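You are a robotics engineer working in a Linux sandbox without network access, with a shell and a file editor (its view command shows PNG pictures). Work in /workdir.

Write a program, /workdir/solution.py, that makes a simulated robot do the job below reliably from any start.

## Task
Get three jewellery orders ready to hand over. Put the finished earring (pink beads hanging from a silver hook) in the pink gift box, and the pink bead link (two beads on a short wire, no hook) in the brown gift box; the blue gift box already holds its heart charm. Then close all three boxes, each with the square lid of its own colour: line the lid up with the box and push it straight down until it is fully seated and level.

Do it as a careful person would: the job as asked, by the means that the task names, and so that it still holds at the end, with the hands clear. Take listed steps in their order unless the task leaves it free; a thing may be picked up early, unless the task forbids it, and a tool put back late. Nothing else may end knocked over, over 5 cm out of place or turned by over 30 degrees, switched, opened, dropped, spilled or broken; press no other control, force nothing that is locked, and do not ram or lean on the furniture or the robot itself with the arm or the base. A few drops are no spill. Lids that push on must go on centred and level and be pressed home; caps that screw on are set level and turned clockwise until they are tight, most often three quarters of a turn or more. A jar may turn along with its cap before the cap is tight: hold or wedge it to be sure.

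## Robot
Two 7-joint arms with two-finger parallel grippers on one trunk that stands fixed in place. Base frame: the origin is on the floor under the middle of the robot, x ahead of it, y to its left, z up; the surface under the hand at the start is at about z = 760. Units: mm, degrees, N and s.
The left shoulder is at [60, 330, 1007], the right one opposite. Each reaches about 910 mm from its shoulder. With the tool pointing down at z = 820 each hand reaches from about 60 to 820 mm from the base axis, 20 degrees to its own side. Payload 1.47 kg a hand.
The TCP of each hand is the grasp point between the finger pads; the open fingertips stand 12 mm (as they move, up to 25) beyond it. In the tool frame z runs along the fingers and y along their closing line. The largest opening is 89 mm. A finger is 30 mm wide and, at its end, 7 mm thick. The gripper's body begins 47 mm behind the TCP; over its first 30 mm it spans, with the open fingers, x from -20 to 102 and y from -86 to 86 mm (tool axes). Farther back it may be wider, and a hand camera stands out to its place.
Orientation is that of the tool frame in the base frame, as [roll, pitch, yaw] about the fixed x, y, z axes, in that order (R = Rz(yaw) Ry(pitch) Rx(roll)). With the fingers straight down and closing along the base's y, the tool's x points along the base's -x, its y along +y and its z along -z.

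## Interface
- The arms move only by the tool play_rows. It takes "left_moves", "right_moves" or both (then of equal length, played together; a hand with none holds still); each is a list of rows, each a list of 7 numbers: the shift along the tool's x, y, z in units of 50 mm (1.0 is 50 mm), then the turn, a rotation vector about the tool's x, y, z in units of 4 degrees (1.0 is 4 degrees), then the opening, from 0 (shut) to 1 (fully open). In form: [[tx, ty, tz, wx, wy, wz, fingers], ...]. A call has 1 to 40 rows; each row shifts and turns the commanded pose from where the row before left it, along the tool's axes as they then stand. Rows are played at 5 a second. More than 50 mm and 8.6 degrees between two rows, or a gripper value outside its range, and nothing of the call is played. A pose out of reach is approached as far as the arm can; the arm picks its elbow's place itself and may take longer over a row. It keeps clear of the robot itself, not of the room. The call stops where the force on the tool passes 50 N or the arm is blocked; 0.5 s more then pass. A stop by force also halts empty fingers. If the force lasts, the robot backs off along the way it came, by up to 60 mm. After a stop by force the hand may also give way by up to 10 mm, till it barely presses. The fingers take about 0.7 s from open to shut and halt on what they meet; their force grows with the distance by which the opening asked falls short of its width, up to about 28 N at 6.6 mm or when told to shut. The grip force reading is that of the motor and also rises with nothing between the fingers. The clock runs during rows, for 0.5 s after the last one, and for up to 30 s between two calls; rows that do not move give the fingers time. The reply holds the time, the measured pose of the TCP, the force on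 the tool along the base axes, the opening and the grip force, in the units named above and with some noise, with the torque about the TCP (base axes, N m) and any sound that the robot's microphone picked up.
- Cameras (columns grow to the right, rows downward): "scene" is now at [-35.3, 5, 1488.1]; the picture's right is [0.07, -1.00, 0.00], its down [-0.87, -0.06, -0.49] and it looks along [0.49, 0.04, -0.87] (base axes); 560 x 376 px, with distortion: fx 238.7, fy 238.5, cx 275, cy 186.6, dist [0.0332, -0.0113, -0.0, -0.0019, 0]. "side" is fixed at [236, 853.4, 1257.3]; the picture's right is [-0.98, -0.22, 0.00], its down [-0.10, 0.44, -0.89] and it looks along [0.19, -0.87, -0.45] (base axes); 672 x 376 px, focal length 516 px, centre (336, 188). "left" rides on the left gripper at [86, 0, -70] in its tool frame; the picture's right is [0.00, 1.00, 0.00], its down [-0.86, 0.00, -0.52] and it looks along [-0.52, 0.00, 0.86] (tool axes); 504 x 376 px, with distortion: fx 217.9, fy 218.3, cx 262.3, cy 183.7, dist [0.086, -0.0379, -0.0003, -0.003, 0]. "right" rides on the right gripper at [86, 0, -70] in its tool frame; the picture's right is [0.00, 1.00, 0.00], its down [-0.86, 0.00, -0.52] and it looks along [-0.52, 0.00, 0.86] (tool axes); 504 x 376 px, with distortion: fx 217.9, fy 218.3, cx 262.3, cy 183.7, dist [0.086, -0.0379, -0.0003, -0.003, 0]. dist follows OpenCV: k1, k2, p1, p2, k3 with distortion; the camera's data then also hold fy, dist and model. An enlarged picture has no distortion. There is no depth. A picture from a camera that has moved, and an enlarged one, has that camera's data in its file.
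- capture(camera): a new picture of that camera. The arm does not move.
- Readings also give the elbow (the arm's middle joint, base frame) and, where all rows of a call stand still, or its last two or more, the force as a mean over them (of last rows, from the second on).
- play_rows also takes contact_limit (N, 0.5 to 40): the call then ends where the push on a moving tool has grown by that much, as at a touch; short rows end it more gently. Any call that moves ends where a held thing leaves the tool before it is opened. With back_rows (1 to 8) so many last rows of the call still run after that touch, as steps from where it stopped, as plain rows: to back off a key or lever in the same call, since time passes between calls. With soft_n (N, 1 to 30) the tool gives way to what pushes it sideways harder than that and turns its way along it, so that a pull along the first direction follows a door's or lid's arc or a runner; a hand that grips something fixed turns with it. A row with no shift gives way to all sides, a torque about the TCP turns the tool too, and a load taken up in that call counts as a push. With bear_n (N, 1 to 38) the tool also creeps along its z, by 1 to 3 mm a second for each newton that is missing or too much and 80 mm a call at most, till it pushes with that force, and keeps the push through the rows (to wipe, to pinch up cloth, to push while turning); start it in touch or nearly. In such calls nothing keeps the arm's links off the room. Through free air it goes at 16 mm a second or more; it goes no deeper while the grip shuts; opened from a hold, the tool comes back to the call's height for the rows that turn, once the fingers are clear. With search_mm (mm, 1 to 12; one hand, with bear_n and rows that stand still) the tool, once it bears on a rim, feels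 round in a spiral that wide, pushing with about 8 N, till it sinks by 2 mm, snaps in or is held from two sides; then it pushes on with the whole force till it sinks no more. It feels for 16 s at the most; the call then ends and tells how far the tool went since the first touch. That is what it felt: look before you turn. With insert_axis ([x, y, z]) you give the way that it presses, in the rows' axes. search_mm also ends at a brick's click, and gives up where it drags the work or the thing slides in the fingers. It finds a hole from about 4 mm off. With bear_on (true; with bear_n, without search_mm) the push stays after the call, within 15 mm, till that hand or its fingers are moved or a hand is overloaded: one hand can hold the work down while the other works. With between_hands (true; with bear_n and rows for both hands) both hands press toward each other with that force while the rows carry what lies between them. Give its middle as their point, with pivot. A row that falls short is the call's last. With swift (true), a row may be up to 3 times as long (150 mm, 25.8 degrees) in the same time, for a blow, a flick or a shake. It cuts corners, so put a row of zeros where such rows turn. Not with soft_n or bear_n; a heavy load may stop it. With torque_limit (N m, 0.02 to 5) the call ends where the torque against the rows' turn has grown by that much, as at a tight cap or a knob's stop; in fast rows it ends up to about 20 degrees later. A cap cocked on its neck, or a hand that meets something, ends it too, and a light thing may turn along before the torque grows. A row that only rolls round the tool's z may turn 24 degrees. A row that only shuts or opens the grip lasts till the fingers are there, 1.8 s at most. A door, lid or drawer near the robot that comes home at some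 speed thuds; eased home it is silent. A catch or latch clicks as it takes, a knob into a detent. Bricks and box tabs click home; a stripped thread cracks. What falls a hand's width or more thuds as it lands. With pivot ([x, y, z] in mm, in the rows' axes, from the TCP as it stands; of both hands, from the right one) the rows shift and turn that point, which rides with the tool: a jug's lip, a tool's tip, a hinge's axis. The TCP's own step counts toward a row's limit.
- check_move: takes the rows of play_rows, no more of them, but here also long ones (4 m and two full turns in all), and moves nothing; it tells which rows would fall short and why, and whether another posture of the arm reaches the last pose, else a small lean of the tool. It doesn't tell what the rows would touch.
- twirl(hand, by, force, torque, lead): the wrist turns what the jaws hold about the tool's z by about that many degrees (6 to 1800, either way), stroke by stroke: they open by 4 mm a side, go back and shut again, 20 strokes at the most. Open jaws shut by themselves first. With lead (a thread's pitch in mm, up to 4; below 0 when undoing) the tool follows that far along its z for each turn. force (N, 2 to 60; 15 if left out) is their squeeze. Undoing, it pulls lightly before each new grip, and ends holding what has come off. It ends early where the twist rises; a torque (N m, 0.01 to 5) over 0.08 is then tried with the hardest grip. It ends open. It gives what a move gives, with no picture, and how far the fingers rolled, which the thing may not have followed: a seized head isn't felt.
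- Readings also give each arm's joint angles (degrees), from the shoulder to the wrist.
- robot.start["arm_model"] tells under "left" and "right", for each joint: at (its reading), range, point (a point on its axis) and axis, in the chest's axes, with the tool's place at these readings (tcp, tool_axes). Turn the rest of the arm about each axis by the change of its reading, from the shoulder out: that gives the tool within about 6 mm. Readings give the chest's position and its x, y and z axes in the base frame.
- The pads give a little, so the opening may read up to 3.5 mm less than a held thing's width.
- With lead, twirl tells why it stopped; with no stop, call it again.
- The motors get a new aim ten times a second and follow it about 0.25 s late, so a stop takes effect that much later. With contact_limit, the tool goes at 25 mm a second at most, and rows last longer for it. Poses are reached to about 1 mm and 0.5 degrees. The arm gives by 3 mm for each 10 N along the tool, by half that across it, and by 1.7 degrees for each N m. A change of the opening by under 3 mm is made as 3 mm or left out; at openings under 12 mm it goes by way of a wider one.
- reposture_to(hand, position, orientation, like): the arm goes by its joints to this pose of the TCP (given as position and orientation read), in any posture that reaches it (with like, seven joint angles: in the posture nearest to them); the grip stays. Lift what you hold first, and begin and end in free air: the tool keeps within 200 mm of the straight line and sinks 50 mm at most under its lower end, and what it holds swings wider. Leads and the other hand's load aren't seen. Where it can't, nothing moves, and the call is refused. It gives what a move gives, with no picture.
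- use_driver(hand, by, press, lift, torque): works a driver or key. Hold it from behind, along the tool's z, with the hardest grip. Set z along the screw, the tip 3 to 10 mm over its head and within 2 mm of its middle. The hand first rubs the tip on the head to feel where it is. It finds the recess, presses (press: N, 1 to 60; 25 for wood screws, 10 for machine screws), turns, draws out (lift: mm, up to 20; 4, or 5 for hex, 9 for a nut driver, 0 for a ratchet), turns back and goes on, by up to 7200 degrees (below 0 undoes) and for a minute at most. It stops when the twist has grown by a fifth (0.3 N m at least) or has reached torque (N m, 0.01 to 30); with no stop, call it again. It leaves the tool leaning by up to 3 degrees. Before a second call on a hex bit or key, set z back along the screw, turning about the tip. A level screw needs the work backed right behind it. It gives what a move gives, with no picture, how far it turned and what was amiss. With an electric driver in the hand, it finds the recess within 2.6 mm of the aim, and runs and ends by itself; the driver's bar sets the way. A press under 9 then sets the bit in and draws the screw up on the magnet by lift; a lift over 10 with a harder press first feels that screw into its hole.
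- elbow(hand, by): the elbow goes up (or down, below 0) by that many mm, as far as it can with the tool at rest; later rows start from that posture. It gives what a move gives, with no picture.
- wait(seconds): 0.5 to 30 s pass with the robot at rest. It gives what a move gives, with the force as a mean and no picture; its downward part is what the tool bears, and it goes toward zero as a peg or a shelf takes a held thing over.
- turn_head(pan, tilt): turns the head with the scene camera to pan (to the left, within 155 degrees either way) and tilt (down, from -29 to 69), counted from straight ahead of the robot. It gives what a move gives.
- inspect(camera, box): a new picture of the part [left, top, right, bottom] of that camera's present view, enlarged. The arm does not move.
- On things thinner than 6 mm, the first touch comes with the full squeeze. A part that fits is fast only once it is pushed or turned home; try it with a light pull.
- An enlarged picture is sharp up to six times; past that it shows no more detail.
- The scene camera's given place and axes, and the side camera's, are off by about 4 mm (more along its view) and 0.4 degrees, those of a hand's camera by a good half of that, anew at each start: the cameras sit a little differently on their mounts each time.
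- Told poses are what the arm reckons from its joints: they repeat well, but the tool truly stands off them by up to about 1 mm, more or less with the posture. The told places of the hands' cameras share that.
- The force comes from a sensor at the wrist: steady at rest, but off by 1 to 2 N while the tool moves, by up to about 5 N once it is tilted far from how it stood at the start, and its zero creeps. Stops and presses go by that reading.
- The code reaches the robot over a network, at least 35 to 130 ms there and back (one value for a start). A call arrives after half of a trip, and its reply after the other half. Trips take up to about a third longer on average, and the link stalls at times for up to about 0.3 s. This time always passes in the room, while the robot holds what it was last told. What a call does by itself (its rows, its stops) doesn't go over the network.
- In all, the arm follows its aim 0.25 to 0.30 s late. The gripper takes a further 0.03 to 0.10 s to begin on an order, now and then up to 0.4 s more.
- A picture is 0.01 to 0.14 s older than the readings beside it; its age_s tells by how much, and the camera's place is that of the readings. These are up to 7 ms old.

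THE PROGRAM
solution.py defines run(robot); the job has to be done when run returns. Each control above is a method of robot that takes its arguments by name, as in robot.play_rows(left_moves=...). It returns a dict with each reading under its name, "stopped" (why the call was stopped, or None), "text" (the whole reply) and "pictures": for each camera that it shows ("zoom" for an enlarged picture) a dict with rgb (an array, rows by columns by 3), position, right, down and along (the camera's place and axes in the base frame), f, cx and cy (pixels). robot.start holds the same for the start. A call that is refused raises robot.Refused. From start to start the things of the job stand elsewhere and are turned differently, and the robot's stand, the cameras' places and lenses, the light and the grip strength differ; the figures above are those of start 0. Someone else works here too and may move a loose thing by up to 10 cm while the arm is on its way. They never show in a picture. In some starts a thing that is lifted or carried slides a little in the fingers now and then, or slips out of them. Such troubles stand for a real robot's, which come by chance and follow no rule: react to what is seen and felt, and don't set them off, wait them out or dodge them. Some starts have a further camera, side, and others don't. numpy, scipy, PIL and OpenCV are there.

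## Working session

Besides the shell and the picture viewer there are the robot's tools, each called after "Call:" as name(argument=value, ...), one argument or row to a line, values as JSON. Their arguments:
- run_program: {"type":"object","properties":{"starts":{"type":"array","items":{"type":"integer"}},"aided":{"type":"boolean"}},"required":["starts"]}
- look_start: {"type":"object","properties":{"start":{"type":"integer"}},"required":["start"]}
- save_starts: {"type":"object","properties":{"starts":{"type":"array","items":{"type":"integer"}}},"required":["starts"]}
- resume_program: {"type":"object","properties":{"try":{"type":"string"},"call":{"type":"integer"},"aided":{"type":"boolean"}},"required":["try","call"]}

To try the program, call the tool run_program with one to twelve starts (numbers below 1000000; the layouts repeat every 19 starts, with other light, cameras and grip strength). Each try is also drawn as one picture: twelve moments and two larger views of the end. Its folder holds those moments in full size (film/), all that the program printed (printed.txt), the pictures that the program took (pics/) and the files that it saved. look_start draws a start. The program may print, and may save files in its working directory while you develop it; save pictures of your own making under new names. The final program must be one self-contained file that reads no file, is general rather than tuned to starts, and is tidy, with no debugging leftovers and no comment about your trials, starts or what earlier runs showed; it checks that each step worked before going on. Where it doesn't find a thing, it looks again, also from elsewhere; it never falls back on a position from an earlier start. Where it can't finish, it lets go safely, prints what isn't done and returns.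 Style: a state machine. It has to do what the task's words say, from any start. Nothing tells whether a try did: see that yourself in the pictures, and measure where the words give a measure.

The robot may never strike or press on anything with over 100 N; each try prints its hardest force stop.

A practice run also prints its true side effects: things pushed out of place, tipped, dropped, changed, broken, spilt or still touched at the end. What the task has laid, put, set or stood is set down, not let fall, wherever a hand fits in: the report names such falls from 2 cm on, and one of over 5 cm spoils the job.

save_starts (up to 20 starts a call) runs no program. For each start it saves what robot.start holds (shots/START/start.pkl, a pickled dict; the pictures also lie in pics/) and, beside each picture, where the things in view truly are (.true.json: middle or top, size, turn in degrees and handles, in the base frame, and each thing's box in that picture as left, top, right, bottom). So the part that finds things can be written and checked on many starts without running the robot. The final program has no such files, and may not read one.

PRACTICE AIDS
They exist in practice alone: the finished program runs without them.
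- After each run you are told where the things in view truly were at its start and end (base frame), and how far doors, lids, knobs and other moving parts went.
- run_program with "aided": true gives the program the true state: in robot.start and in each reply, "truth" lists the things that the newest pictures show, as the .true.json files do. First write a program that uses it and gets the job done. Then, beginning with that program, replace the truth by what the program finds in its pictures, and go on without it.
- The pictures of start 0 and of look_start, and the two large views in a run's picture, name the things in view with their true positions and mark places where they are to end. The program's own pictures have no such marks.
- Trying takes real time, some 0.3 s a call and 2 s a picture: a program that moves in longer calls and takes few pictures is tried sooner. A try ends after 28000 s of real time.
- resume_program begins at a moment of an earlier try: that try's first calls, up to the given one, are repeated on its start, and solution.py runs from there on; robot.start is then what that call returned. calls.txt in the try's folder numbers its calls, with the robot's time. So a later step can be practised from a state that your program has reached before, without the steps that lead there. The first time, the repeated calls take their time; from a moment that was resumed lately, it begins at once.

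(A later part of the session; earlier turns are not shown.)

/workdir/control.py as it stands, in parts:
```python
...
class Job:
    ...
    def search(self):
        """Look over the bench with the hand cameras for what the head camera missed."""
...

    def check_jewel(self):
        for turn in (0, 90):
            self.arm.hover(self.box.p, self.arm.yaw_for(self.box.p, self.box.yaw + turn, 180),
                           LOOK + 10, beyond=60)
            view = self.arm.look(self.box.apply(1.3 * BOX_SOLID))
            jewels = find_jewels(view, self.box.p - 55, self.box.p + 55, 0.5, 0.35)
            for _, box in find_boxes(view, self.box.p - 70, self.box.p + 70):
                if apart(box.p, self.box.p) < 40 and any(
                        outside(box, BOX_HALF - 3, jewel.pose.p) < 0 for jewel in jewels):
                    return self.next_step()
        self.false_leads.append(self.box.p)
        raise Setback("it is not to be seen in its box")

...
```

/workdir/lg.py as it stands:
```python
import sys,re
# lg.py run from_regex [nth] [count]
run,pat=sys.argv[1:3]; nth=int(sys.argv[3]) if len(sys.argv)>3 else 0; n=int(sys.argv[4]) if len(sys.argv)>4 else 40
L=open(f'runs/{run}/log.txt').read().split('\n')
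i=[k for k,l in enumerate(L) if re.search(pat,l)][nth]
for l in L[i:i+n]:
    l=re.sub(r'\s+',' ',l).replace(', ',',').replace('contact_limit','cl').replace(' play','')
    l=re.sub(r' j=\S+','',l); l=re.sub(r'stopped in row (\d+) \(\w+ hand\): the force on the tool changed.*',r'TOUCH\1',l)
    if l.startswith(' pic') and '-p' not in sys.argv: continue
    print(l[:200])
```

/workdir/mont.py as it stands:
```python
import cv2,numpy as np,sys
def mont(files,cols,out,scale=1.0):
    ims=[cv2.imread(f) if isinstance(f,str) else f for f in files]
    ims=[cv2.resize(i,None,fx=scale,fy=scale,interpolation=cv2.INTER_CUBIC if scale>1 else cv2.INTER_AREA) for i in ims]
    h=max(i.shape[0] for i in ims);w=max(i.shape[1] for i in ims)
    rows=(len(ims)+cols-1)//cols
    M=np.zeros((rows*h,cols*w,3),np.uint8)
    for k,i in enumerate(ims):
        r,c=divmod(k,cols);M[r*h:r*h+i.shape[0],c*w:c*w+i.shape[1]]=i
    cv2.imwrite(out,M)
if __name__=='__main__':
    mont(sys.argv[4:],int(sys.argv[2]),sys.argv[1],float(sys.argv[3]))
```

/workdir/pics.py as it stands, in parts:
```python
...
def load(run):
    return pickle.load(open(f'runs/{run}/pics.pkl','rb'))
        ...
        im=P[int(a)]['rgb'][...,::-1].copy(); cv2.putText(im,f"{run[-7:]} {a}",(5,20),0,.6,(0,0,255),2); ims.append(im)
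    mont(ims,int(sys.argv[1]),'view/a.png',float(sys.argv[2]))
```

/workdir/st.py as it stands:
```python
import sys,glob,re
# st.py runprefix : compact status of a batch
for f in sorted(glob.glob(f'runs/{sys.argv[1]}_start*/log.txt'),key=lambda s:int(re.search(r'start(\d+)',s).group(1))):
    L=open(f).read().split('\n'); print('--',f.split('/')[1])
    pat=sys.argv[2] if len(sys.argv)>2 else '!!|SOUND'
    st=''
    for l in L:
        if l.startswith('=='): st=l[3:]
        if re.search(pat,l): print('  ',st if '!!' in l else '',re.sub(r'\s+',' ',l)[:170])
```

Call:
run_program(
  starts=[3,6,7,10,12,14,15,17,18,2],
)

```text
start 3: the program ran to its end; ended at 232 s after 169 calls; force stops 0; side effects: none; picture: runs/022_start3/film.png
truly, at the start (base frame, mm): gift box middle [449.0, -136.0, 773.0], turned 149.0 degrees; gift box middle [475.0, 103.0, 773.0], turned -79.0 degrees; gift box lid middle [583.0, -110.0, 766.0], turned 144.0 degrees; gift box lid middle [448.0, -347.0, 766.0], turned -82.0 degrees; gift box lid middle [601.0, 492.0, 766.0], turned -147.0 degrees; gift box middle [580.0, 160.0, 773.0], turned -90.0 degrees; heart charm middle [589.0, 160.0, 762.0], turned -90.0 degrees
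truly, at the end (base frame, mm): gift box middle [450.0, -134.0, 773.0], turned 149.0 degrees; gift box middle [475.0, 103.0, 773.0], turned -78.0 degrees; gift box lid middle [475.0, 103.0, 781.0], turned 101.0 degrees; gift box lid middle [450.0, -134.0, 781.0], turned 59.0 degrees; gift box lid middle [580.0, 160.0, 781.0], turned 180.0 degrees; gift box middle [580.0, 160.0, 773.0], turned -90.0 degrees
truly, parts that move: bead drop turns from -125 (shut) to 125 (open) degrees: -60.6 at the start, -67.4 to -15.3 on the way, -43 at the end; round-nose pliers handle turns from 0 (shut) to 15 (open) degrees: -0 at the start, -0 to -0 on the way, -0 at the end; cleaner time key slides from 0 (shut) to 2 (open) mm: -0 at the start, -0 to -0 on the way, -0 at the end; top drawer unit drawer slides from 0 (shut) to 455 (open) mm: 0 at the start, 0 to 0 on the way, 0 at the end; flat-nose pliers handle turns from 0 (shut) to 24 (open) degrees: -0 at the start, -0 to -0 on the way, -0 at the end; kitchen scale tare button slides from 0 (shut) to 2 (open) mm: -0 at the start, -0 to -0 on the way, -0 at the end
Both pieces are packed and all three boxes are closed.

start 6: the program ran to its end; ended at 243 s after 166 calls; force stops 0; side effects: none; picture: runs/022_start6/film.png
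truly, at the start (base frame, mm): gift box middle [374.0, 157.0, 773.0], turned 135.0 degrees; gift box middle [676.0, 6.0, 773.0], turned -82.0 degrees; gift box lid middle [512.0, -77.0, 766.0], turned -122.0 degrees; gift box lid middle [341.0, -187.0, 766.0], turned 71.0 degrees; gift box lid middle [510.0, 314.0, 766.0], turned -26.0 degrees; gift box middle [480.0, 110.0, 773.0], turned -90.0 degrees; heart charm middle [489.0, 110.0, 762.0], turned -90.0 degrees; round-nose pliers handle middle [582.0, -55.0, 766.0], turned to -0.0 degrees (shut 0.0, open 15.0); round-nose pliers middle [607.0, -52.0, 766.0], turned -90.0 degrees; sorting dish middle [650.0, -200.0, 772.0], turned -90.0 degrees; bead drop middle [468.0, -404.0, 763.0], turned to -60.6 degrees (shut -125.0, open 125.0); steel bangle middle [700.0, -285.0, 762.0], turned -90.0 degrees; brass bangle middle [670.0, -370.0, 762.0], turned -90.0 degrees; sorting dish middle [630.0, 380.0, 772.0], turned -90.0 degrees; sponge middle [630.0, -480.0, 776.0]
truly, at the end (base frame, mm): gift box middle [374.0, 157.0, 773.0], turned 135.0 degrees; gift box middle [679.0, 8.0, 773.0], turned -82.0 degrees; gift box lid middle [679.0, 8.0, 781.0], turned 98.0 degrees; gift box lid middle [374.0, 157.0, 781.0], turned 45.0 degrees; gift box lid middle [480.0, 109.0, 781.0], turned -90.0 degrees; gift box middle [480.0, 109.0, 773.0], turned -90.0 degrees; kitchen scale tare button middle [574.0, 615.0, 779.0], slid to -0.0 (shut 0.0, open 2.0); sponge middle [630.0, -480.0, 776.0]
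truly, parts that move: round-nose pliers handle turns from 0 (shut) to 15 (open) degrees: -0 at the start, -0 to -0 on the way, -0 at the end; bead drop turns from -125 (shut) to 125 (open) degrees: -60.6 at the start, -67.5 to -12.1 on the way, -30.7 at the end; kitchen scale tare button slides from 0 (shut) to 2 (open) mm: -0 at the start, -0 to -0 on the way, -0 at the end; cleaner time key slides from 0 (shut) to 2 (open) mm: -0 at the start, -0 to -0 on the way, -0 at the end; flat-nose pliers handle turns from 0 (shut) to 24 (open) degrees: -0 at the start, -0 to -0 on the way, -0 at the end; hook eye turns from 0 (shut) to 70 (open) degrees: -0 at the start, -0 to -0 on the way, -0 at the end; hook eye turns from 0 (shut) to 70 (open) degrees: -0 at the start, -0 to -0 on the way, -0 at the end; hook eye turns from 0 (shut) to 70 (open) degrees: -0 at the start, -0 to -0 on the way, -0 at the end
Both pieces are packed and all three boxes are closed.

start 7: the program ran to its end; ended at 208 s after 155 calls; force stops 0; side effects: none; picture: runs/022_start7/film.png
truly, at the start (base frame, mm): bead link middle [591.0, -3.0, 763.0], turned 20.0 degrees; gift box middle [433.0, -281.0, 773.0], turned 170.0 degrees; gift box middle [578.0, -257.0, 773.0], turned -131.0 degrees; gift box lid middle [504.0, -387.0, 766.0], turned 135.0 degrees; gift box lid middle [540.0, -138.0, 766.0], turned -66.0 degrees; gift box lid middle [560.0, 251.0, 766.0], turned 34.0 degrees; gift box middle [530.0, 110.0, 773.0], turned -90.0 degrees; heart charm middle [539.0, 110.0, 762.0], turned -90.0 degrees; round-nose pliers handle middle [632.0, -55.0, 766.0], turned to -0.0 degrees (shut 0.0, open 15.0); round-nose pliers middle [657.0, -52.0, 766.0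], turned -90.0 degrees; sorting dish middle [700.0, -200.0, 772.0], turned -90.0 degrees; flat-nose pliers handle middle [834.0, 25.0, 764.0], turned to -0.0 degrees (shut 0.0, open 24.0); flat-nose pliers middle [839.0, -14.0, 765.0], turned -90.0 degrees
truly, at the end (base frame, mm): bead link middle [436.0, -282.0, 765.0], turned -9.0 degrees; gift box middle [435.0, -281.0, 773.0], turned 170.0 degrees; gift box middle [578.0, -257.0, 773.0], turned -131.0 degrees; gift box lid middle [578.0, -258.0, 781.0], turned -131.0 degrees; gift box lid middle [435.0, -281.0, 781.0], turned -100.0 degrees; gift box lid middle [530.0, 109.0, 781.0], turned 0.0 degrees; gift box middle [530.0, 109.0, 773.0], turned -90.0 degrees
truly, parts that move: round-nose pliers handle turns from 0 (shut) to 15 (open) degrees: -0 at the start, -0 to -0 on the way, -0 at the end; flat-nose pliers handle turns from 0 (shut) to 24 (open) degrees: -0 at the start, -0 to -0 on the way, -0 at the end; kitchen scale tare button slides from 0 (shut) to 2 (open) mm: -0 at the start, -0 to -0 on the way, -0 at the end; bead drop turns from -125 (shut) to 125 (open) degrees: -43.9 at the start, -55.5 to -43.6 on the way, -55.4 at the end; cleaner time key slides from 0 (shut) to 2 (open) mm: -0 at the start, -0 to -0 on the way, -0 at the end; cleaner lid turns from 0 (shut) to 100 (open) degrees: -0 at the start, -0 to -0 on the way, -0 at the end; top drawer unit drawer slides from 0 (shut) to 455 (open) mm: 0 at the start, 0 to 0 on the way, 0 at the end
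Both pieces are packed and all three boxes are closed.

start 10: the program ran to its end; ended at 268 s after 205 calls; force stops 0; side effects: none; picture: runs/022_start10/film.png
truly, at the start (base frame, mm): gift box middle [484.0, -112.0, 773.0], turned -79.0 degrees; gift box middle [376.0, 160.0, 773.0], turned -160.0 degrees; gift box lid middle [521.0, -258.0, 766.0], turned 85.0 degrees; gift box lid middle [446.0, 44.0, 766.0], turned -121.0 degrees; gift box lid middle [362.0, 341.0, 766.0], turned 118.0 degrees; gift box middle [480.0, 160.0, 773.0], turned -90.0 degrees; heart charm middle [489.0, 160.0, 762.0], turned -90.0 degrees; bead drop middle [537.0, -359.0, 763.0], turned to -60.6 degrees (shut -125.0, open 125.0); sorting dish middle [650.0, -150.0, 772.0], turned -90.0 degrees; round-nose pliers handle middle [582.0, -5.0, 766.0], turned to -0.0 degrees (shut 0.0, open 15.0); round-nose pliers middle [607.0, -2.0, 766.0], turned -90.0 degrees; brass bangle middle [670.0, -320.0, 762.0], turned -90.0 degrees; steel bangle middle [700.0, -235.0, 762.0], turned -90.0 degrees; sponge middle [630.0, -430.0, 776.0]; sorting dish middle [630.0, 430.0, 772.0], turned -90.0 degrees
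truly, at the end (base frame, mm): gift box middle [484.0, -111.0, 773.0], turned -79.0 degrees; gift box middle [376.0, 160.0, 773.0], turned -160.0 degrees; gift box lid middle [377.0, 161.0, 781.0], turned -160.0 degrees; gift box lid middle [485.0, -111.0, 781.0], turned -168.0 degrees; gift box lid middle [481.0, 160.0, 781.0], turned 90.0 degrees; gift box middle [480.0, 160.0, 773.0], turned -90.0 degrees; kitchen scale tare button middle [574.0, 665.0, 779.0], slid to -0.0 (shut 0.0, open 2.0); sponge middle [630.0, -430.0, 776.0]; sorting dish middle [630.0, 430.0, 772.0], turned -90.0 degrees; water jug middle [680.0, -575.0, 832.0], turned -70.0 degrees
truly, parts that move: bead drop turns from -125 (shut) to 125 (open) degrees: -60.6 at the start, -70.1 to -12.4 on the way, -40.4 at the end; round-nose pliers handle turns from 0 (shut) to 15 (open) degrees: -0 at the start, -0 to -0 on the way, -0 at the end; kitchen scale tare button slides from 0 (shut) to 2 (open) mm: -0 at the start, -0 to -0 on the way, -0 at the end; cleaner time key slides from 0 (shut) to 2 (open) mm: -0 at the start, -0 to -0 on the way, -0 at the end; top drawer unit drawer slides from 0 (shut) to 455 (open) mm: 0 at the start, 0 to 0 on the way, 0 at the end; flat-nose pliers handle turns from 0 (shut) to 24 (open) degrees: -0 at the start, -0 to -0 on the way, -0 at the end; hook eye turns from 0 (shut) to 70 (open) degrees: -0 at the start, -0 to -0 on the way, -0 at the end; hook eye turns from 0 (shut) to 70 (open) degrees: -0 at the start, -0 to -0 on the way, -0 at the end
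blue: the lid caught on the rim
blue: the lid caught on the rim
Both pieces are packed and all three boxes are closed.

start 12: the program ran to its end; ended at 243 s after 173 calls; force stops 0; side effects: none; picture: runs/022_start12/film.png
truly, at the start (base frame, mm): gift box middle [452.0, 15.0, 773.0], turned 161.0 degrees; gift box middle [623.0, 34.0, 773.0], turned 118.0 degrees; gift box lid middle [684.0, -315.0, 766.0], turned -121.0 degrees; gift box lid middle [487.0, -287.0, 766.0], turned -166.0 degrees; gift box lid middle [542.0, 495.0, 766.0], turned -19.0 degrees; gift box middle [580.0, 160.0, 773.0], turned -90.0 degrees; heart charm middle [589.0, 160.0, 762.0], turned -90.0 degrees; round-nose pliers handle middle [682.0, -5.0, 766.0], turned to -0.0 degrees (shut 0.0, open 15.0)
truly, at the end (base frame, mm): gift box middle [452.0, 15.0, 773.0], turned 161.0 degrees; gift box middle [622.0, 35.0, 773.0], turned 119.0 degrees; gift box lid middle [623.0, 35.0, 781.0], turned -151.0 degrees; gift box lid middle [452.0, 15.0, 781.0], turned -109.0 degrees; gift box lid middle [581.0, 159.0, 781.0], turned 0.0 degrees; gift box middle [581.0, 159.0, 773.0], turned -90.0 degrees
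truly, parts that move: round-nose pliers handle turns from 0 (shut) to 15 (open) degrees: -0 at the start, -0 to -0 on the way, -0 at the end; flat-nose pliers handle turns from 0 (shut) to 24 (open) degrees: -0 at the start, -0 to -0 on the way, -0 at the end; bead drop turns from -125 (shut) to 125 (open) degrees: -60.6 at the start, -60.6 to -11.8 on the way, -40.8 at the end; cleaner time key slides from 0 (shut) to 2 (open) mm: -0 at the start, -0 to -0 on the way, -0 at the end; cleaner start key slides from 0 (shut) to 2 (open) mm: -0 at the start, -0 to -0 on the way, -0 at the end; top drawer unit drawer slides from 0 (shut) to 455 (open) mm: 0 at the start, 0 to 0 on the way, 0 at the end; kitchen scale tare button slides from 0 (shut) to 2 (open) mm: -0 at the start, -0 to -0 on the way, -0 at the end
Both pieces are packed and all three boxes are closed.

start 14: the program ran to its end; ended at 222 s after 160 calls; force stops 0; side effects: none; picture: runs/022_start14/film.png
truly, at the start (base frame, mm): gift box middle [418.0, -70.0, 773.0], turned 109.0 degrees; gift box middle [376.0, 97.0, 773.0], turned 22.0 degrees; gift box lid middle [552.0, -292.0, 766.0], turned 107.0 degrees; gift box lid middle [530.0, -147.0, 766.0], turned -163.0 degrees; gift box lid middle [434.0, 456.0, 766.0], turned -85.0 degrees; gift box middle [480.0, 110.0, 773.0], turned -90.0 degrees; bead drop middle [369.0, -336.0, 763.0], turned to -60.6 degrees (shut -125.0, open 125.0); round-nose pliers handle middle [582.0, -55.0, 766.0], turned to -0.0 degrees (shut 0.0, open 15.0); round-nose pliers middle [607.0, -52.0, 766.0], turned -90.0 degrees; sorting dish middle [650.0, -200.0, 772.0], turned -90.0 degrees; heart charm middle [489.0, 110.0,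 762.0], turned -90.0 degrees; steel bangle middle [700.0, -285.0, 762.0], turned -90.0 degrees; brass bangle middle [670.0, -370.0, 762.0], turned -90.0 degrees
truly, at the end (base frame, mm): gift box middle [419.0, -68.0, 773.0], turned 109.0 degrees; gift box middle [376.0, 99.0, 773.0], turned 23.0 degrees; gift box lid middle [376.0, 99.0, 781.0], turned -157.0 degrees; gift box lid middle [419.0, -68.0, 781.0], turned -161.0 degrees; gift box lid middle [479.0, 111.0, 781.0], turned 180.0 degrees; gift box middle [480.0, 110.0, 773.0], turned -90.0 degrees; kitchen scale tare button middle [574.0, 615.0, 779.0], slid to -0.0 (shut 0.0, open 2.0); sponge middle [630.0, -480.0, 776.0]
truly, parts that move: bead drop turns from -125 (shut) to 125 (open) degrees: -60.6 at the start, -60.6 to 1.6 on the way, -52.7 at the end; round-nose pliers handle turns from 0 (shut) to 15 (open) degrees: -0 at the start, -0 to -0 on the way, -0 at the end; kitchen scale tare button slides from 0 (shut) to 2 (open) mm: -0 at the start, -0 to -0 on the way, -0 at the end; flat-nose pliers handle turns from 0 (shut) to 24 (open) degrees: -0 at the start, -0 to -0 on the way, -0 at the end; pin end turns from 0 (shut) to 85 (open) degrees: -0 at the start, -0 to -0 on the way, -0 at the end; pin end turns from 0 (shut) to 85 (open) degrees: -0 at the start, -0 to -0 on the way, -0 at the end; pin end turns from 0 (shut) to 85 (open) degrees: -0 at the start, -0 to -0 on the way, -0 at the end; pin end turns from 0 (shut) to 85 (open) degrees: -0 at the start, -0 to -0 on the way, -0 at the end
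Both pieces are packed and all three boxes are closed.

start 15: the program ran to its end; ended at 217 s after 159 calls; force stops 0; side effects: none; picture: runs/022_start15/film.png
truly, at the start (base frame, mm): bead link middle [744.0, 346.0, 763.0], turned -97.0 degrees; gift box middle [409.0, 47.0, 773.0], turned 35.0 degrees; gift box middle [583.0, -32.0, 773.0], turned 160.0 degrees; gift box lid middle [585.0, -344.0, 766.0], turned -160.0 degrees; gift box lid middle [413.0, -100.0, 766.0], turned -172.0 degrees; gift box lid middle [475.0, 233.0, 766.0], turned -133.0 degrees; gift box middle [530.0, 110.0, 773.0], turned -90.0 degrees; round-nose pliers handle middle [632.0, -55.0, 766.0], turned to -0.0 degrees (shut 0.0, open 15.0); sorting dish middle [700.0, -200.0, 772.0], turned -90.0 degrees; round-nose pliers middle [657.0, -52.0, 766.0], turned -90.0 degrees; kitchen scale tare button middle [624.0, 615.0, 779.0], slid to -0.0 (shut 0.0, open 2.0); heart charm middle [539.0, 110.0, 762.0], turned -90.0 degrees
truly, at the end (base frame, mm): bead link middle [408.0, 47.0, 765.0], turned 126.0 degrees; gift box middle [409.0, 47.0, 773.0], turned 35.0 degrees; gift box middle [584.0, -31.0, 773.0], turned 160.0 degrees; gift box lid middle [584.0, -30.0, 781.0], turned -110.0 degrees; gift box lid middle [409.0, 47.0, 781.0], turned 126.0 degrees; gift box lid middle [530.0, 110.0, 781.0], turned 179.0 degrees; gift box middle [530.0, 110.0, 773.0], turned -90.0 degrees; kitchen scale tare button middle [624.0, 615.0, 779.0], slid to -0.0 (shut 0.0, open 2.0)
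truly, parts that move: round-nose pliers handle turns from 0 (shut) to 15 (open) degrees: -0 at the start, -0 to -0 on the way, -0 at the end; kitchen scale tare button slides from 0 (shut) to 2 (open) mm: -0 at the start, -0 to -0 on the way, -0 at the end; flat-nose pliers handle turns from 0 (shut) to 24 (open) degrees: -0 at the start, -0 to -0 on the way, -0 at the end; bead drop turns from -125 (shut) to 125 (open) degrees: -60.6 at the start, -60.6 to -43.2 on the way, -43.2 at the end
Both pieces are packed and all three boxes are closed.

start 17: the program ran to its end; ended at 243 s after 183 calls; force stops 0; side effects: none; picture: runs/022_start17/film.png
truly, at the start (base frame, mm): bead link middle [526.0, 210.0, 763.0], turned -75.0 degrees; gift box middle [377.0, -22.0, 773.0], turned -164.0 degrees; gift box middle [386.0, 106.0, 773.0], turned -160.0 degrees; gift box lid middle [511.0, -161.0, 766.0], turned 150.0 degrees; gift box lid middle [369.0, -228.0, 766.0], turned 72.0 degrees; gift box lid middle [408.0, 376.0, 766.0], turned 119.0 degrees; gift box middle [480.0, 110.0, 773.0], turned -90.0 degrees; round-nose pliers handle middle [582.0, -55.0, 766.0], turned to -0.0 degrees (shut 0.0, open 15.0); round-nose pliers middle [607.0, -52.0, 766.0], turned -90.0 degrees; sorting dish middle [650.0, -200.0, 772.0], turned -90.0 degrees; heart charm middle [489.0, 110.0, 762.0], turned -90.0 degrees; bead drop middle [530.0, -420.0, 763.0], turned to -60.6 degrees (shut -125.0, open 125.0); steel bangle middle [700.0, -285.0, 762.0], turned -90.0 degrees; brass bangle middle [670.0, -370.0, 762.0], turned -90.0 degrees; sorting dish middle [630.0, 380.0, 772.0], turned -90.0 degrees; sponge middle [630.0, -480.0, 776.0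]
truly, at the end (base frame, mm): gift box middle [377.0, -21.0, 773.0], turned -164.0 degrees; gift box middle [385.0, 105.0, 773.0], turned -160.0 degrees; gift box lid middle [386.0, 105.0, 781.0], turned -160.0 degrees; gift box lid middle [378.0, -21.0, 781.0], turned 106.0 degrees; gift box lid middle [480.0, 109.0, 781.0], turned 90.0 degrees; gift box middle [480.0, 110.0, 773.0], turned -90.0 degrees; kitchen scale tare button middle [574.0, 615.0, 779.0], slid to -0.0 (shut 0.0, open 2.0); sponge middle [630.0, -480.0, 776.0]
truly, parts that move: round-nose pliers handle turns from 0 (shut) to 15 (open) degrees: -0 at the start, -0 to -0 on the way, -0 at the end; bead drop turns from -125 (shut) to 125 (open) degrees: -60.6 at the start, -60.6 to -12.1 on the way, -41 at the end; kitchen scale tare button slides from 0 (shut) to 2 (open) mm: -0 at the start, -0 to -0 on the way, -0 at the end; cleaner time key slides from 0 (shut) to 2 (open) mm: -0 at the start, -0 to -0 on the way, -0 at the end; cleaner lid turns from 0 (shut) to 100 (open) degrees: -0 at the start, -0 to -0 on the way, -0 at the end; flat-nose pliers handle turns from 0 (shut) to 24 (open) degrees: -0 at the start, -0 to -0 on the way, -0 at the end
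earring: the fingers did not close on the beads
Both pieces are packed and all three boxes are closed.

start 18: the program ran to its end; ended at 206 s after 152 calls; force stops 0; side effects: none; picture: runs/022_start18/film.png
truly, at the start (base frame, mm): gift box middle [380.0, 30.0, 773.0], turned 17.0 degrees; gift box middle [514.0, -72.0, 773.0], turned 26.0 degrees; gift box lid middle [340.0, -74.0, 766.0], turned 7.0 degrees; gift box lid middle [522.0, -343.0, 766.0], turned 162.0 degrees; gift box lid middle [492.0, 309.0, 766.0], turned 16.0 degrees; gift box middle [480.0, 60.0, 773.0], turned -90.0 degrees; heart charm middle [489.0, 60.0, 762.0], turned -90.0 degrees; bead drop middle [408.0, -332.0, 763.0], turned to -60.6 degrees (shut -125.0, open 125.0); round-nose pliers handle middle [582.0, -105.0, 766.0], turned to -0.0 degrees (shut 0.0, open 15.0); sorting dish middle [650.0, -250.0, 772.0], turned -90.0 degrees; round-nose pliers middle [607.0, -102.0, 766.0], turned -90.0 degrees; steel bangle middle [700.0, -335.0, 762.0], turned -90.0 degrees
truly, at the end (base frame, mm): gift box middle [380.0, 30.0, 773.0], turned 17.0 degrees; gift box middle [514.0, -71.0, 773.0], turned 26.0 degrees; gift box lid middle [513.0, -71.0, 781.0], turned 26.0 degrees; gift box lid middle [380.0, 30.0, 781.0], turned -73.0 degrees; gift box lid middle [480.0, 60.0, 781.0], turned -90.0 degrees; gift box middle [480.0, 60.0, 773.0], turned -90.0 degrees; kitchen scale tare button middle [574.0, 565.0, 779.0], slid to -0.0 (shut 0.0, open 2.0); sponge middle [630.0, -530.0, 776.0]
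truly, parts that move: bead drop turns from -125 (shut) to 125 (open) degrees: -60.6 at the start, -62.9 to -14.4 on the way, -43.8 at the end; round-nose pliers handle turns from 0 (shut) to 15 (open) degrees: -0 at the start, -0 to -0 on the way, -0 at the end; kitchen scale tare button slides from 0 (shut) to 2 (open) mm: -0 at the start, -0 to -0 on the way, -0 at the end; flat-nose pliers handle turns from 0 (shut) to 24 (open) degrees: -0 at the start, -0 to -0 on the way, -0 at the end; cleaner time key slides from 0 (shut) to 2 (open) mm: -0 at the start, -0 to -0 on the way, -0 at the end
Both pieces are packed and all three boxes are closed.

start 2: the program ran to its end; ended at 220 s after 160 calls; force stops 0; side effects: none; picture: runs/022_start2/film.png
truly, at the start (base frame, mm): gift box middle [484.0, -137.0, 773.0], turned -130.0 degrees; gift box middle [387.0, 25.0, 773.0], turned -110.0 degrees; gift box lid middle [369.0, -221.0, 766.0], turned 11.0 degrees; gift box lid middle [473.0, -403.0, 766.0], turned -29.0 degrees; gift box lid middle [400.0, 371.0, 766.0], turned 8.0 degrees; gift box middle [480.0, 60.0, 773.0], turned -90.0 degrees; heart charm middle [489.0, 60.0, 762.0], turned -90.0 degrees; bead drop middle [527.0, -228.0, 763.0], turned to -60.6 degrees (shut -125.0, open 125.0); sorting dish middle [650.0, -250.0, 772.0], turned -90.0 degrees; round-nose pliers handle middle [582.0, -105.0, 766.0], turned to -0.0 degrees (shut 0.0, open 15.0); round-nose pliers middle [607.0, -102.0, 766.0], turned -90.0 degrees; sorting dish middle [630.0, 330.0, 772.0], turned -90.0 degrees; steel bangle middle [700.0, -335.0, 762.0], turned -90.0 degrees; brass bangle middle [670.0, -420.0, 762.0], turned -90.0 degrees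; sponge middle [630.0, -530.0, 776.0]
truly, at the end (base frame, mm): gift box middle [485.0, -137.0, 773.0], turned -130.0 degrees; gift box middle [390.0, 26.0, 773.0], turned -110.0 degrees; gift box lid middle [390.0, 27.0, 781.0], turned 70.0 degrees; gift box lid middle [486.0, -137.0, 781.0], turned -40.0 degrees; gift box lid middle [480.0, 59.0, 781.0], turned -90.0 degrees; gift box middle [480.0, 59.0, 773.0], turned -90.0 degrees; kitchen scale tare button middle [574.0, 565.0, 779.0], slid to -0.0 (shut 0.0, open 2.0); sponge middle [630.0, -530.0, 776.0]
truly, parts that move: bead drop turns from -125 (shut) to 125 (open) degrees: -60.6 at the start, -60.6 to 7.5 on the way, -21.4 at the end; round-nose pliers handle turns from 0 (shut) to 15 (open) degrees: -0 at the start, -0 to -0 on the way, -0 at the end; kitchen scale tare button slides from 0 (shut) to 2 (open) mm: -0 at the start, -0 to -0 on the way, -0 at the end; flat-nose pliers handle turns from 0 (shut) to 24 (open) degrees: -0 at the start, -0 to -0 on the way, -0 at the end; hook eye turns from 0 (shut) to 70 (open) degrees: -0 at the start, -0 to -0 on the way, -0 at the end; hook eye turns from 0 (shut) to 70 (open) degrees: -0 at the start, -0 to -0 on the way, -0 at the end; hook eye turns from 0 (shut) to 70 (open) degrees: -0 at the start, -0 to -0 on the way, -0 at the end
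Both pieces are packed and all three boxes are closed.
```

```bash
cd /workdir; cat pics.py; cat > cj.py <<'EOF'
import sys,glob,re,pickle,numpy as np,cv2
# cj.py RUN [name] : montage of the last picture of each check_jewel
from mont import mont
ims=[]
for f in sorted(glob.glob(f'runs/{sys.argv[1]}_start*/pics.pkl'),key=lambda s:int(re.search(r'start(\d+)',s).group(1))):
    P=pickle.load(open(f,'rb')); n=re.search(r'start(\d+)',f).group(1)
    for i,p in enumerate(P):
        if (sys.argv[2] if len(sys.argv)>2 else 'check_jewel') in p['names']:
            im=p['rgb'].copy(); h,w=im.shape[:2]
            im=im[int(.08*h):int(.92*h),int(.15*w):int(.85*w)].copy()
            cv2.putText(im,f'{n}:{i}',(5,30),0,1.0,(255,0,0),2); ims.append(im)
mont(ims,5,'view/a.png',0.75)
print(len(ims))
EOF
python3 cj.py 022; python3 st.py 022 "!!|SOUND|bear_n': 3"
```

```text
import pickle,numpy as np,cv2,sys
from mont import mont
from prog import *
def load(run):
    return pickle.load(open(f'runs/{run}/pics.pkl','rb'))
def view_of(p):
    return View(dict(rgb=p["rgb"],f=p["f"],cx=p["centre"][0]+.5,cy=p["centre"][1]+.5),Pose(p["origin"],Rotation.from_matrix(p["axes"].T)),p.get("grey"))
def hand_of(p): return Pose(p['hand'],Rotation.from_quat(p['quat']))
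if __name__=='__main__':
    ims=[]
    for a in sys.argv[3:]:
        if 'start' in a: P=load(a); run=a; continue
        im=P[int(a)]['rgb'][...,::-1].copy(); cv2.putText(im,f"{run[-7:]} {a}",(5,20),0,.6,(0,0,255),2); ims.append(im)
    mont(ims,int(sys.argv[1]),'view/a.png',float(sys.argv[2]))
22
-- 022_start2
     42.9 play r n=10 {'bear_n': 3} pos=[375.4, 29.9, 794.4] rpy=[0.1, 0.2, -20.0] F=[-0.2, 0.4, 0.2] T=[-0.05, -0.05, 0.01] op=5.6/27.1 j=-102,-20,151,126,15,38,-122 
-- 022_start3
     40.3 play r n=10 {'bear_n': 3} pos=[477.4, 89.0, 795.6] rpy=[0.0, -0.2, -78.8] F=[-0.3, 0.0, -0.4] T=[-0.01, -0.05, 0.01] op=5.6/27.3 j=5,48,51,95,-43,58,-31 
-- 022_start6
     44.5 play r n=10 {'bear_n': 3} pos=[662.2, 5.0, 796.4] rpy=[0.2, -0.2, 8.3] F=[0.3, 0.2, 0.4] T=[0.04, -0.01, 0.0] op=5.7/27.1 j=-138,-59,155,59,23,66,-169 
-- 022_start7
-- 022_start10
     43.6 play r n=10 {'bear_n': 3} pos=[389.4, 166.4, 795.0] rpy=[-0.2, 0.5, 19.7] F=[0.2, -0.2, 0.2] T=[0.05, 0.04, 0.0] op=5.5/27.0 j=8,61,67,93,-60,68,-110 
   push_lid ['blue'] !! setback the lid caught on the rim
   push_lid ['blue'] !! setback the lid caught on the rim
-- 022_start12
     39.8 play r n=10 {'bear_n': 3} pos=[629.4, 20.9, 792.1] rpy=[0.0, 0.2, -61.4] F=[0.0, 0.3, 0.0] T=[-0.04, 0.01, 0.01] op=5.8/24.6 j=-123,-59,138,69,39,66,-105 
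-- 022_start14
     43.6 play r n=10 {'bear_n': 3} pos=[363.3, 91.7, 794.7] rpy=[0.1, 0.3, 22.8] F=[-0.2, 0.1, 0.0] T=[-0.01, -0.03, 0.0] op=5.6/27.0 j=-97,-27,150,116,19,41,-162 
-- 022_start15
-- 022_start17
   pick_jewel ['earring'] !! setback the fingers did not close on the beads
     69.5 play r n=9 {'bear_n': 3} pos=[400.8, 111.8, 796.6] rpy=[-0.1, 0.4, 19.5] F=[-0.4, 0.2, 0.2] T=[-0.03, -0.07, 0.0] op=5.5/27.3 j=-3,58,70,103,-61,66,-111 
-- 022_start18
     41.0 play r n=10 {'bear_n': 3} pos=[519.7, -85.9, 794.9] rpy=[-0.2, 0.0, -65.4] F=[-0.1, 0.0, 0.2] T=[0.0, -0.02, 0.0] op=5.6/27.0 j=-27,44,62,113,-49,54,-54 
```

View /workdir/view/a.png

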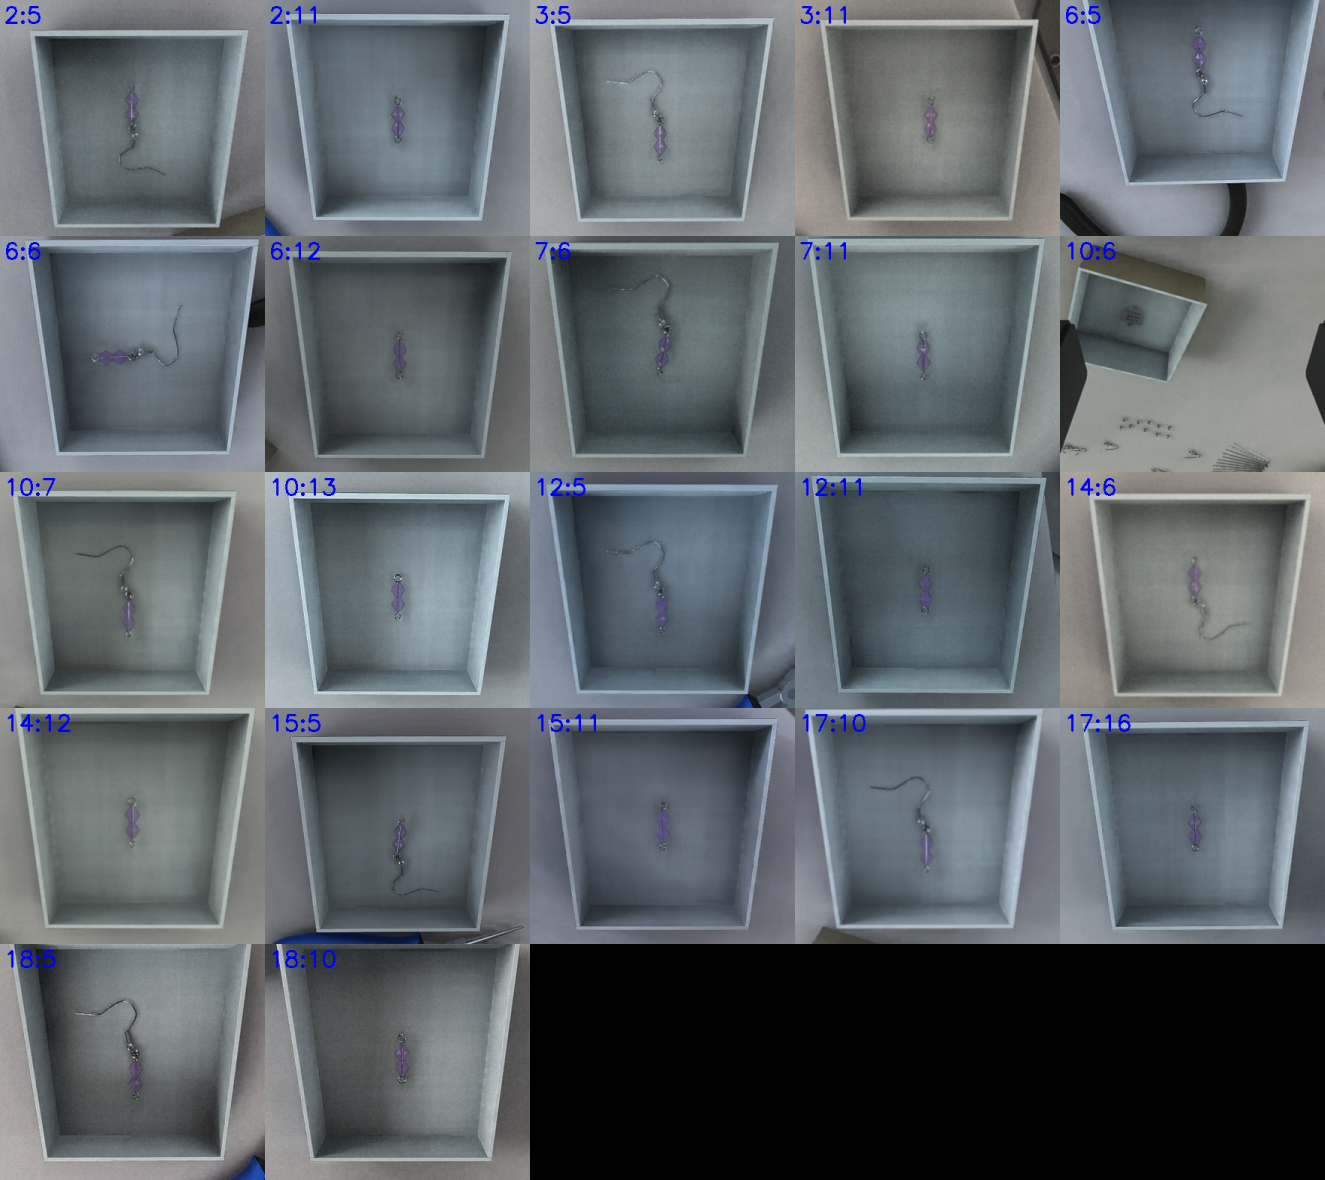

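```bash
cd /workdir; sed -i "s/im=p\['rgb'\].copy();/im=p['rgb'][...,::-1].copy();/" cj.py; python3 st.py 022 "mount"; python3 lg.py 022_start17 "== pick_jewel" 0 16; python3 lg.py 022_start10 "== pick_lid" 2 75 | grep -v "n=2 \|fit_lid"
```

```text
-- 022_start2
     mount right True [-87.05 -1.38 72.84]
     mount left True [-84.73 0.43 73.31]
-- 022_start3
     mount right True [-86.7 -1.46 68.94]
     mount left True [-86.69 0.74 77.83]
-- 022_start6
     mount right True [-84.8 2.04 70.07]
     mount left True [-84.72 0.34 72.99]
-- 022_start7
     mount right True [-83.29 -2. 67.31]
     mount left True [-84.13 1.46 70.89]
-- 022_start10
     mount right False [-86.5 -0.5 69.7]
     mount right False [-86.5 -0.5 69.7]
     mount right True [-87.02 -2.44 70.13]
     mount left True [-86.97 -0.36 71.11]
-- 022_start12
     mount right True [-85.34 0.34 65.73]
     mount left True [-83.07 -2.62 68.48]
-- 022_start14
     mount right False [-86.88 0.2 69.45]
     mount right True [-85.35 -0.95 72.31]
     mount left True [-81.7 -0.25 67.92]
-- 022_start15
     mount right True [-88.91 -0.9 73.86]
     mount left True [-84.58 -0.1 70.77]
-- 022_start17
     mount right False [-85. -0.8 69.4]
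     mount right False [-85. -0.8 69.4]
     mount right False [-85. -0.8 69.4]
     mount right True [-81.46 -0.96 68.91]
     mount left True [-85.35 1.07 73.32]
-- 022_start18
     mount right True [-80.38 2.43 69.64]
     mount left True [-82.22 0.1 71.53]
== pick_jewel ['earring']
 19.2 r n=2 pos=[530.5,-417.9,824.9] rpy=[0.0,0.1,-82.7] F=[-0.2,0.8,-0.2] T=[-0.12,-0.03,-0.01] op=88.8/0.1 
 mount right False [-85. -0.8 69.4]
 jewels [([530.0,-417.5],97,0.81,309)]
 grasp [-6. 0. 0.] turn 0 opening 18.0
 21.2 r n=2 pos=[530.5,-418.3,825.4] rpy=[-0.1,0.1,-82.7] F=[-0.3,0.7,0.1] T=[-0.1,-0.04,0.0] op=17.5/0.0 
 22.0 r n=1 pos=[530.7,-422.6,825.4] rpy=[-0.1,0.1,-82.7] F=[-0.1,0.6,0.0] T=[-0.09,-0.01,0.0] op=17.5/0.1 
 24.1 r n=7 {'cl': 3.0} pos=[530.5,-423.7,792.9] rpy=[0.0,-0.3,-83.5] F=[-0.6,0.2,-0.1] T=[-0.04,-0.09,0.01] op=17.5/0.0 
 26.6 r n=12 {'cl': 2.5} pos=[530.6,-423.4,785.3] rpy=[0.0,-0.2,-83.4] F=[-0.2,0.4,0.4] T=[-0.06,-0.02,0.0] op=17.5/0.1 TOUCH10
 28.0 r n=2 pos=[532.8,-423.2,789.9] rpy=[-0.2,-0.1,-83.3] F=[0.0,1.1,8.8] T=[-0.03,0.01,-0.02] op=0.0/22.1 
 29.6 r n=2 pos=[532.7,-423.2,790.1] rpy=[-0.2,-0.2,-83.3] F=[-0.4,0.4,0.1] T=[-0.06,-0.05,0.0] op=18.0/0.2 
!! setback the fingers did not close on the beads
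 jewel (530.00 -417.50 763.00 | 0.00 0.00 96.79) 0.81 309
== recover ['earring']
== pick_lid ['blue']
 198.6 l n=1 pos=[362.3,341.9,815.8] rpy=[0.2,0.0,27.9] F=[-0.1,0.0,0.2] T=[0.0,0.0,0.0] op=80.7/0.2 
 200.2 l n=5 {'cl': 3.0} pos=[362.3,341.0,793.4] rpy=[0.2,-0.1,27.4] F=[0.0,0.0,0.1] T=[0.02,0.0,0.0] op=80.7/0.2 
 201.8 l n=5 {'cl': 3.0} pos=[362.5,341.0,780.8] rpy=[-0.2,0.2,27.9] F=[-0.1,-0.3,0.1] T=[0.05,-0.01,0.01] op=80.7/0.1 
 204.3 l n=3 pos=[362.7,341.0,796.0] rpy=[-0.2,0.2,27.9] F=[-0.1,0.0,-0.1] T=[0.02,0.0,0.0] op=74.1/3.1 
== align_lid ['blue']
 207.1 l n=11 pos=[523.5,154.4,820.1] rpy=[-0.1,-0.3,-0.1] F=[-0.1,0.2,-0.4] T=[0.0,0.0,0.0] op=74.1/2.5 
 sight_box 50 (480.61 160.13 786.40 | 0.00 0.00 -0.21)
 208.2 l n=1 pos=[520.6,159.4,820.2] rpy=[-0.1,0.2,-0.2] F=[0.0,-0.1,0.0] T=[0.03,0.0,0.01] op=74.1/2.8 
 sight_box 50 (480.32 160.12 786.22 | 0.00 0.00 -0.20)
 209.6 l n=3 pos=[480.4,160.8,819.5] rpy=[0.4,0.3,-0.1] F=[0.1,0.1,0.0] T=[0.0,0.04,0.01] op=74.1/2.5 
 212.9 l n=8 pos=[480.7,160.6,810.6] rpy=[1.0,-0.9,-0.2] F=[0.1,-0.3,0.0] T=[0.04,0.02,0.01] op=74.1/2.7 
 215.0 l n=7 pos=[479.4,160.3,809.8] rpy=[1.1,0.3,-0.2] F=[-0.1,-0.2,0.0] T=[0.05,0.0,0.01] op=74.1/2.6 
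 217.2 l n=8 pos=[480.7,160.5,809.7] rpy=[0.1,-0.6,-0.2] F=[-0.1,-0.2,0.0] T=[0.03,-0.01,0.0] op=74.1/2.9 
 219.5 l n=8 pos=[479.4,160.9,809.6] rpy=[1.1,1.0,-0.2] F=[-0.1,-0.1,0.1] T=[0.03,0.0,0.01] op=74.1/2.9 
 SETTLE [-0.57 -0.51 -0.78] [-0.25 0.36 -0.27] (-0.55 0.73 -0.28 | -1.03 -0.83 -0.13)
 SHIFT (-0.04 -0.07 0.15 | 0.03 0.15 0.03) 0.27 share 0.97
 box (480.32 160.12 786.22 | 0.00 0.00 -0.20) in_hand (0.35 -0.04 -8.66 | 0.07 0.17 -0.13)
== push_lid ['blue']
 221.0 l n=4 {'cl': 4.0} pos=[480.0,160.7,804.6] rpy=[1.2,1.0,-0.2] F=[-0.4,-0.1,1.8] T=[0.0,0.0,0.01] op=74.1/2.9 
 SHIFT (0.09 0.04 0.66 | -0.81 0.93 0.06) 1.80 share 0.99
 222.5 l n=4 pos=[480.0,160.8,815.7] rpy=[1.1,1.0,-0.1] F=[0.0,-0.4,-0.1] T=[0.07,0.01,0.0] op=74.1/2.8 
!! setback the lid caught on the rim
== align_lid ['blue']
 223.8 l n=3 pos=[523.6,153.6,820.0] rpy=[0.1,-0.2,-0.2] F=[0.0,0.0,-0.4] T=[0.01,0.0,0.0] op=74.1/2.6 
 sight_box 50 (480.64 159.74 786.18 | 0.00 0.00 -0.17)
 224.8 l n=1 pos=[520.6,159.7,821.4] rpy=[0.1,0.0,-0.2] F=[-0.3,-0.3,-0.1] T=[0.05,-0.04,0.01] op=74.1/2.5 
 sight_box 50 (480.51 159.94 786.14 | 0.00 0.00 -0.20)
 226.3 l n=3 pos=[479.3,159.7,818.4] rpy=[-1.2,1.2,-0.1] F=[-0.2,0.0,0.1] T=[0.01,-0.03,0.01] op=74.1/3.1 
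 229.8 l n=8 pos=[480.0,158.4,809.9] rpy=[-2.1,0.6,-0.1] F=[0.0,-0.3,0.0] T=[0.05,0.01,0.01] op=74.1/3.2 
 231.8 l n=7 pos=[480.1,160.4,809.3] rpy=[-1.6,1.1,-0.1] F=[-0.1,-0.3,0.2] T=[0.05,-0.01,0.01] op=74.1/2.9 
 234.1 l n=8 pos=[480.0,158.8,809.6] rpy=[-2.1,0.2,0.0] F=[-0.2,-0.1,0.0] T=[0.02,-0.02,0.01] op=74.1/2.2 
 236.3 l n=8 pos=[480.0,159.4,808.6] rpy=[-1.1,0.8,-0.1] F=[-0.2,-0.2,-0.1] T=[0.04,-0.01,0.01] op=74.1/2.8 
 SETTLE [ 0.15 0.61 -0.51] [ 0. -0.33 -0.51] (0.07 -0.35 -0.51 | 0.04 0.21 -0.03)
 SHIFT (0.03 -0.05 0.09 | 0.03 0.08 0.11) 0.16 share 0.99
 box (480.51 159.94 786.14 | 0.00 0.00 -0.20) in_hand (0.45 0.05 -7.98 | -1.06 1.00 -0.15)
== push_lid ['blue']
 237.9 l n=4 {'cl': 4.0} pos=[480.7,160.2,803.6] rpy=[-1.0,0.8,-0.1] F=[0.1,-0.3,-0.3] T=[0.05,0.01,0.01] op=74.1/3.2 
 SHIFT (0.24 -0.03 0.15 | -0.09 2.23 0.14) 1.69 share 1.00
 239.4 l n=4 pos=[480.1,160.7,815.4] rpy=[-1.1,0.9,-0.1] F=[-0.3,-0.4,-0.1] T=[0.06,-0.04,0.0] op=74.1/2.5 
!! setback the lid caught on the rim
== align_lid ['blue']
 240.7 l n=3 pos=[523.6,153.7,819.6] rpy=[-0.1,0.2,-0.1] F=[-0.3,-0.2,0.1] T=[0.03,-0.05,0.0] op=74.1/3.1 
 sight_box 50 (480.28 159.78 786.20 | 0.00 0.00 -0.16)
 241.7 l n=1 pos=[520.1,160.0,820.6] rpy=[0.0,-0.3,-0.1] F=[-0.1,-0.3,-0.1] T=[0.04,0.0,-0.01] op=74.1/2.7 
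 sight_box 50 (480.25 160.20 786.06 | 0.00 0.00 -0.12)
 243.2 l n=3 pos=[478.7,159.9,817.0] rpy=[-1.0,3.1,-0.2] F=[0.1,-0.2,-0.1] T=[0.03,0.01,0.02] op=74.1/3.3 
 246.5 l n=8 pos=[479.0,160.3,809.3] rpy=[-1.0,3.1,-0.2] F=[-0.2,-0.2,0.0] T=[0.04,-0.02,0.01] op=74.1/2.9 
 SETTLE [1.11 0.25 0.13] [-0.18 0.26 0.34] (-0.15 0.33 0.34 | -0.21 0.06 -0.15)
 SHIFT (0.05 -0.05 0.07 | 0.03 0.02 0.08) 0.10 share 0.99
 box (480.25 160.20 786.06 | 0.00 0.00 -0.12) in_hand (0.64 0.06 -7.95 | -1.20 3.16 -0.14)
== push_lid ['blue']
 248.0 l n=4 {'cl': 4.0} pos=[478.0,160.2,803.1] rpy=[-1.0,3.1,-0.2] F=[-0.3,-0.2,-0.2] T=[0.04,-0.03,0.0] op=74.1/3.0 
```

```bash
cd /workdir; grep -n "pic [0-9] " runs/022_start17/log.txt | head -12; python3 pics.py 4 0.62 022_start17 0 1 2 3 4 5 6 7 022_start10 0 2 022_start14 0 2
```

```text
9:    pic 0 ['calibrate', '_calibrate', 'look']
11:    pic 1 ['look', 'look_around', 'nearest_jewel']
16:    pic 2 ['calibrate', '_calibrate', 'look']
18:    pic 3 ['look', 'look_around', 'nearest_jewel']
40:    pic 4 ['calibrate', '_calibrate', 'look']
42:    pic 5 ['look', 'look_around', 'nearest_jewel']
47:    pic 6 ['calibrate', '_calibrate', 'look']
49:    pic 7 ['look', 'look_around', 'nearest_jewel']
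61:    pic 8 ['look', 'sight_box', '_sight_box']
64:    pic 9 ['look', 'sight_box', '_sight_box']
```

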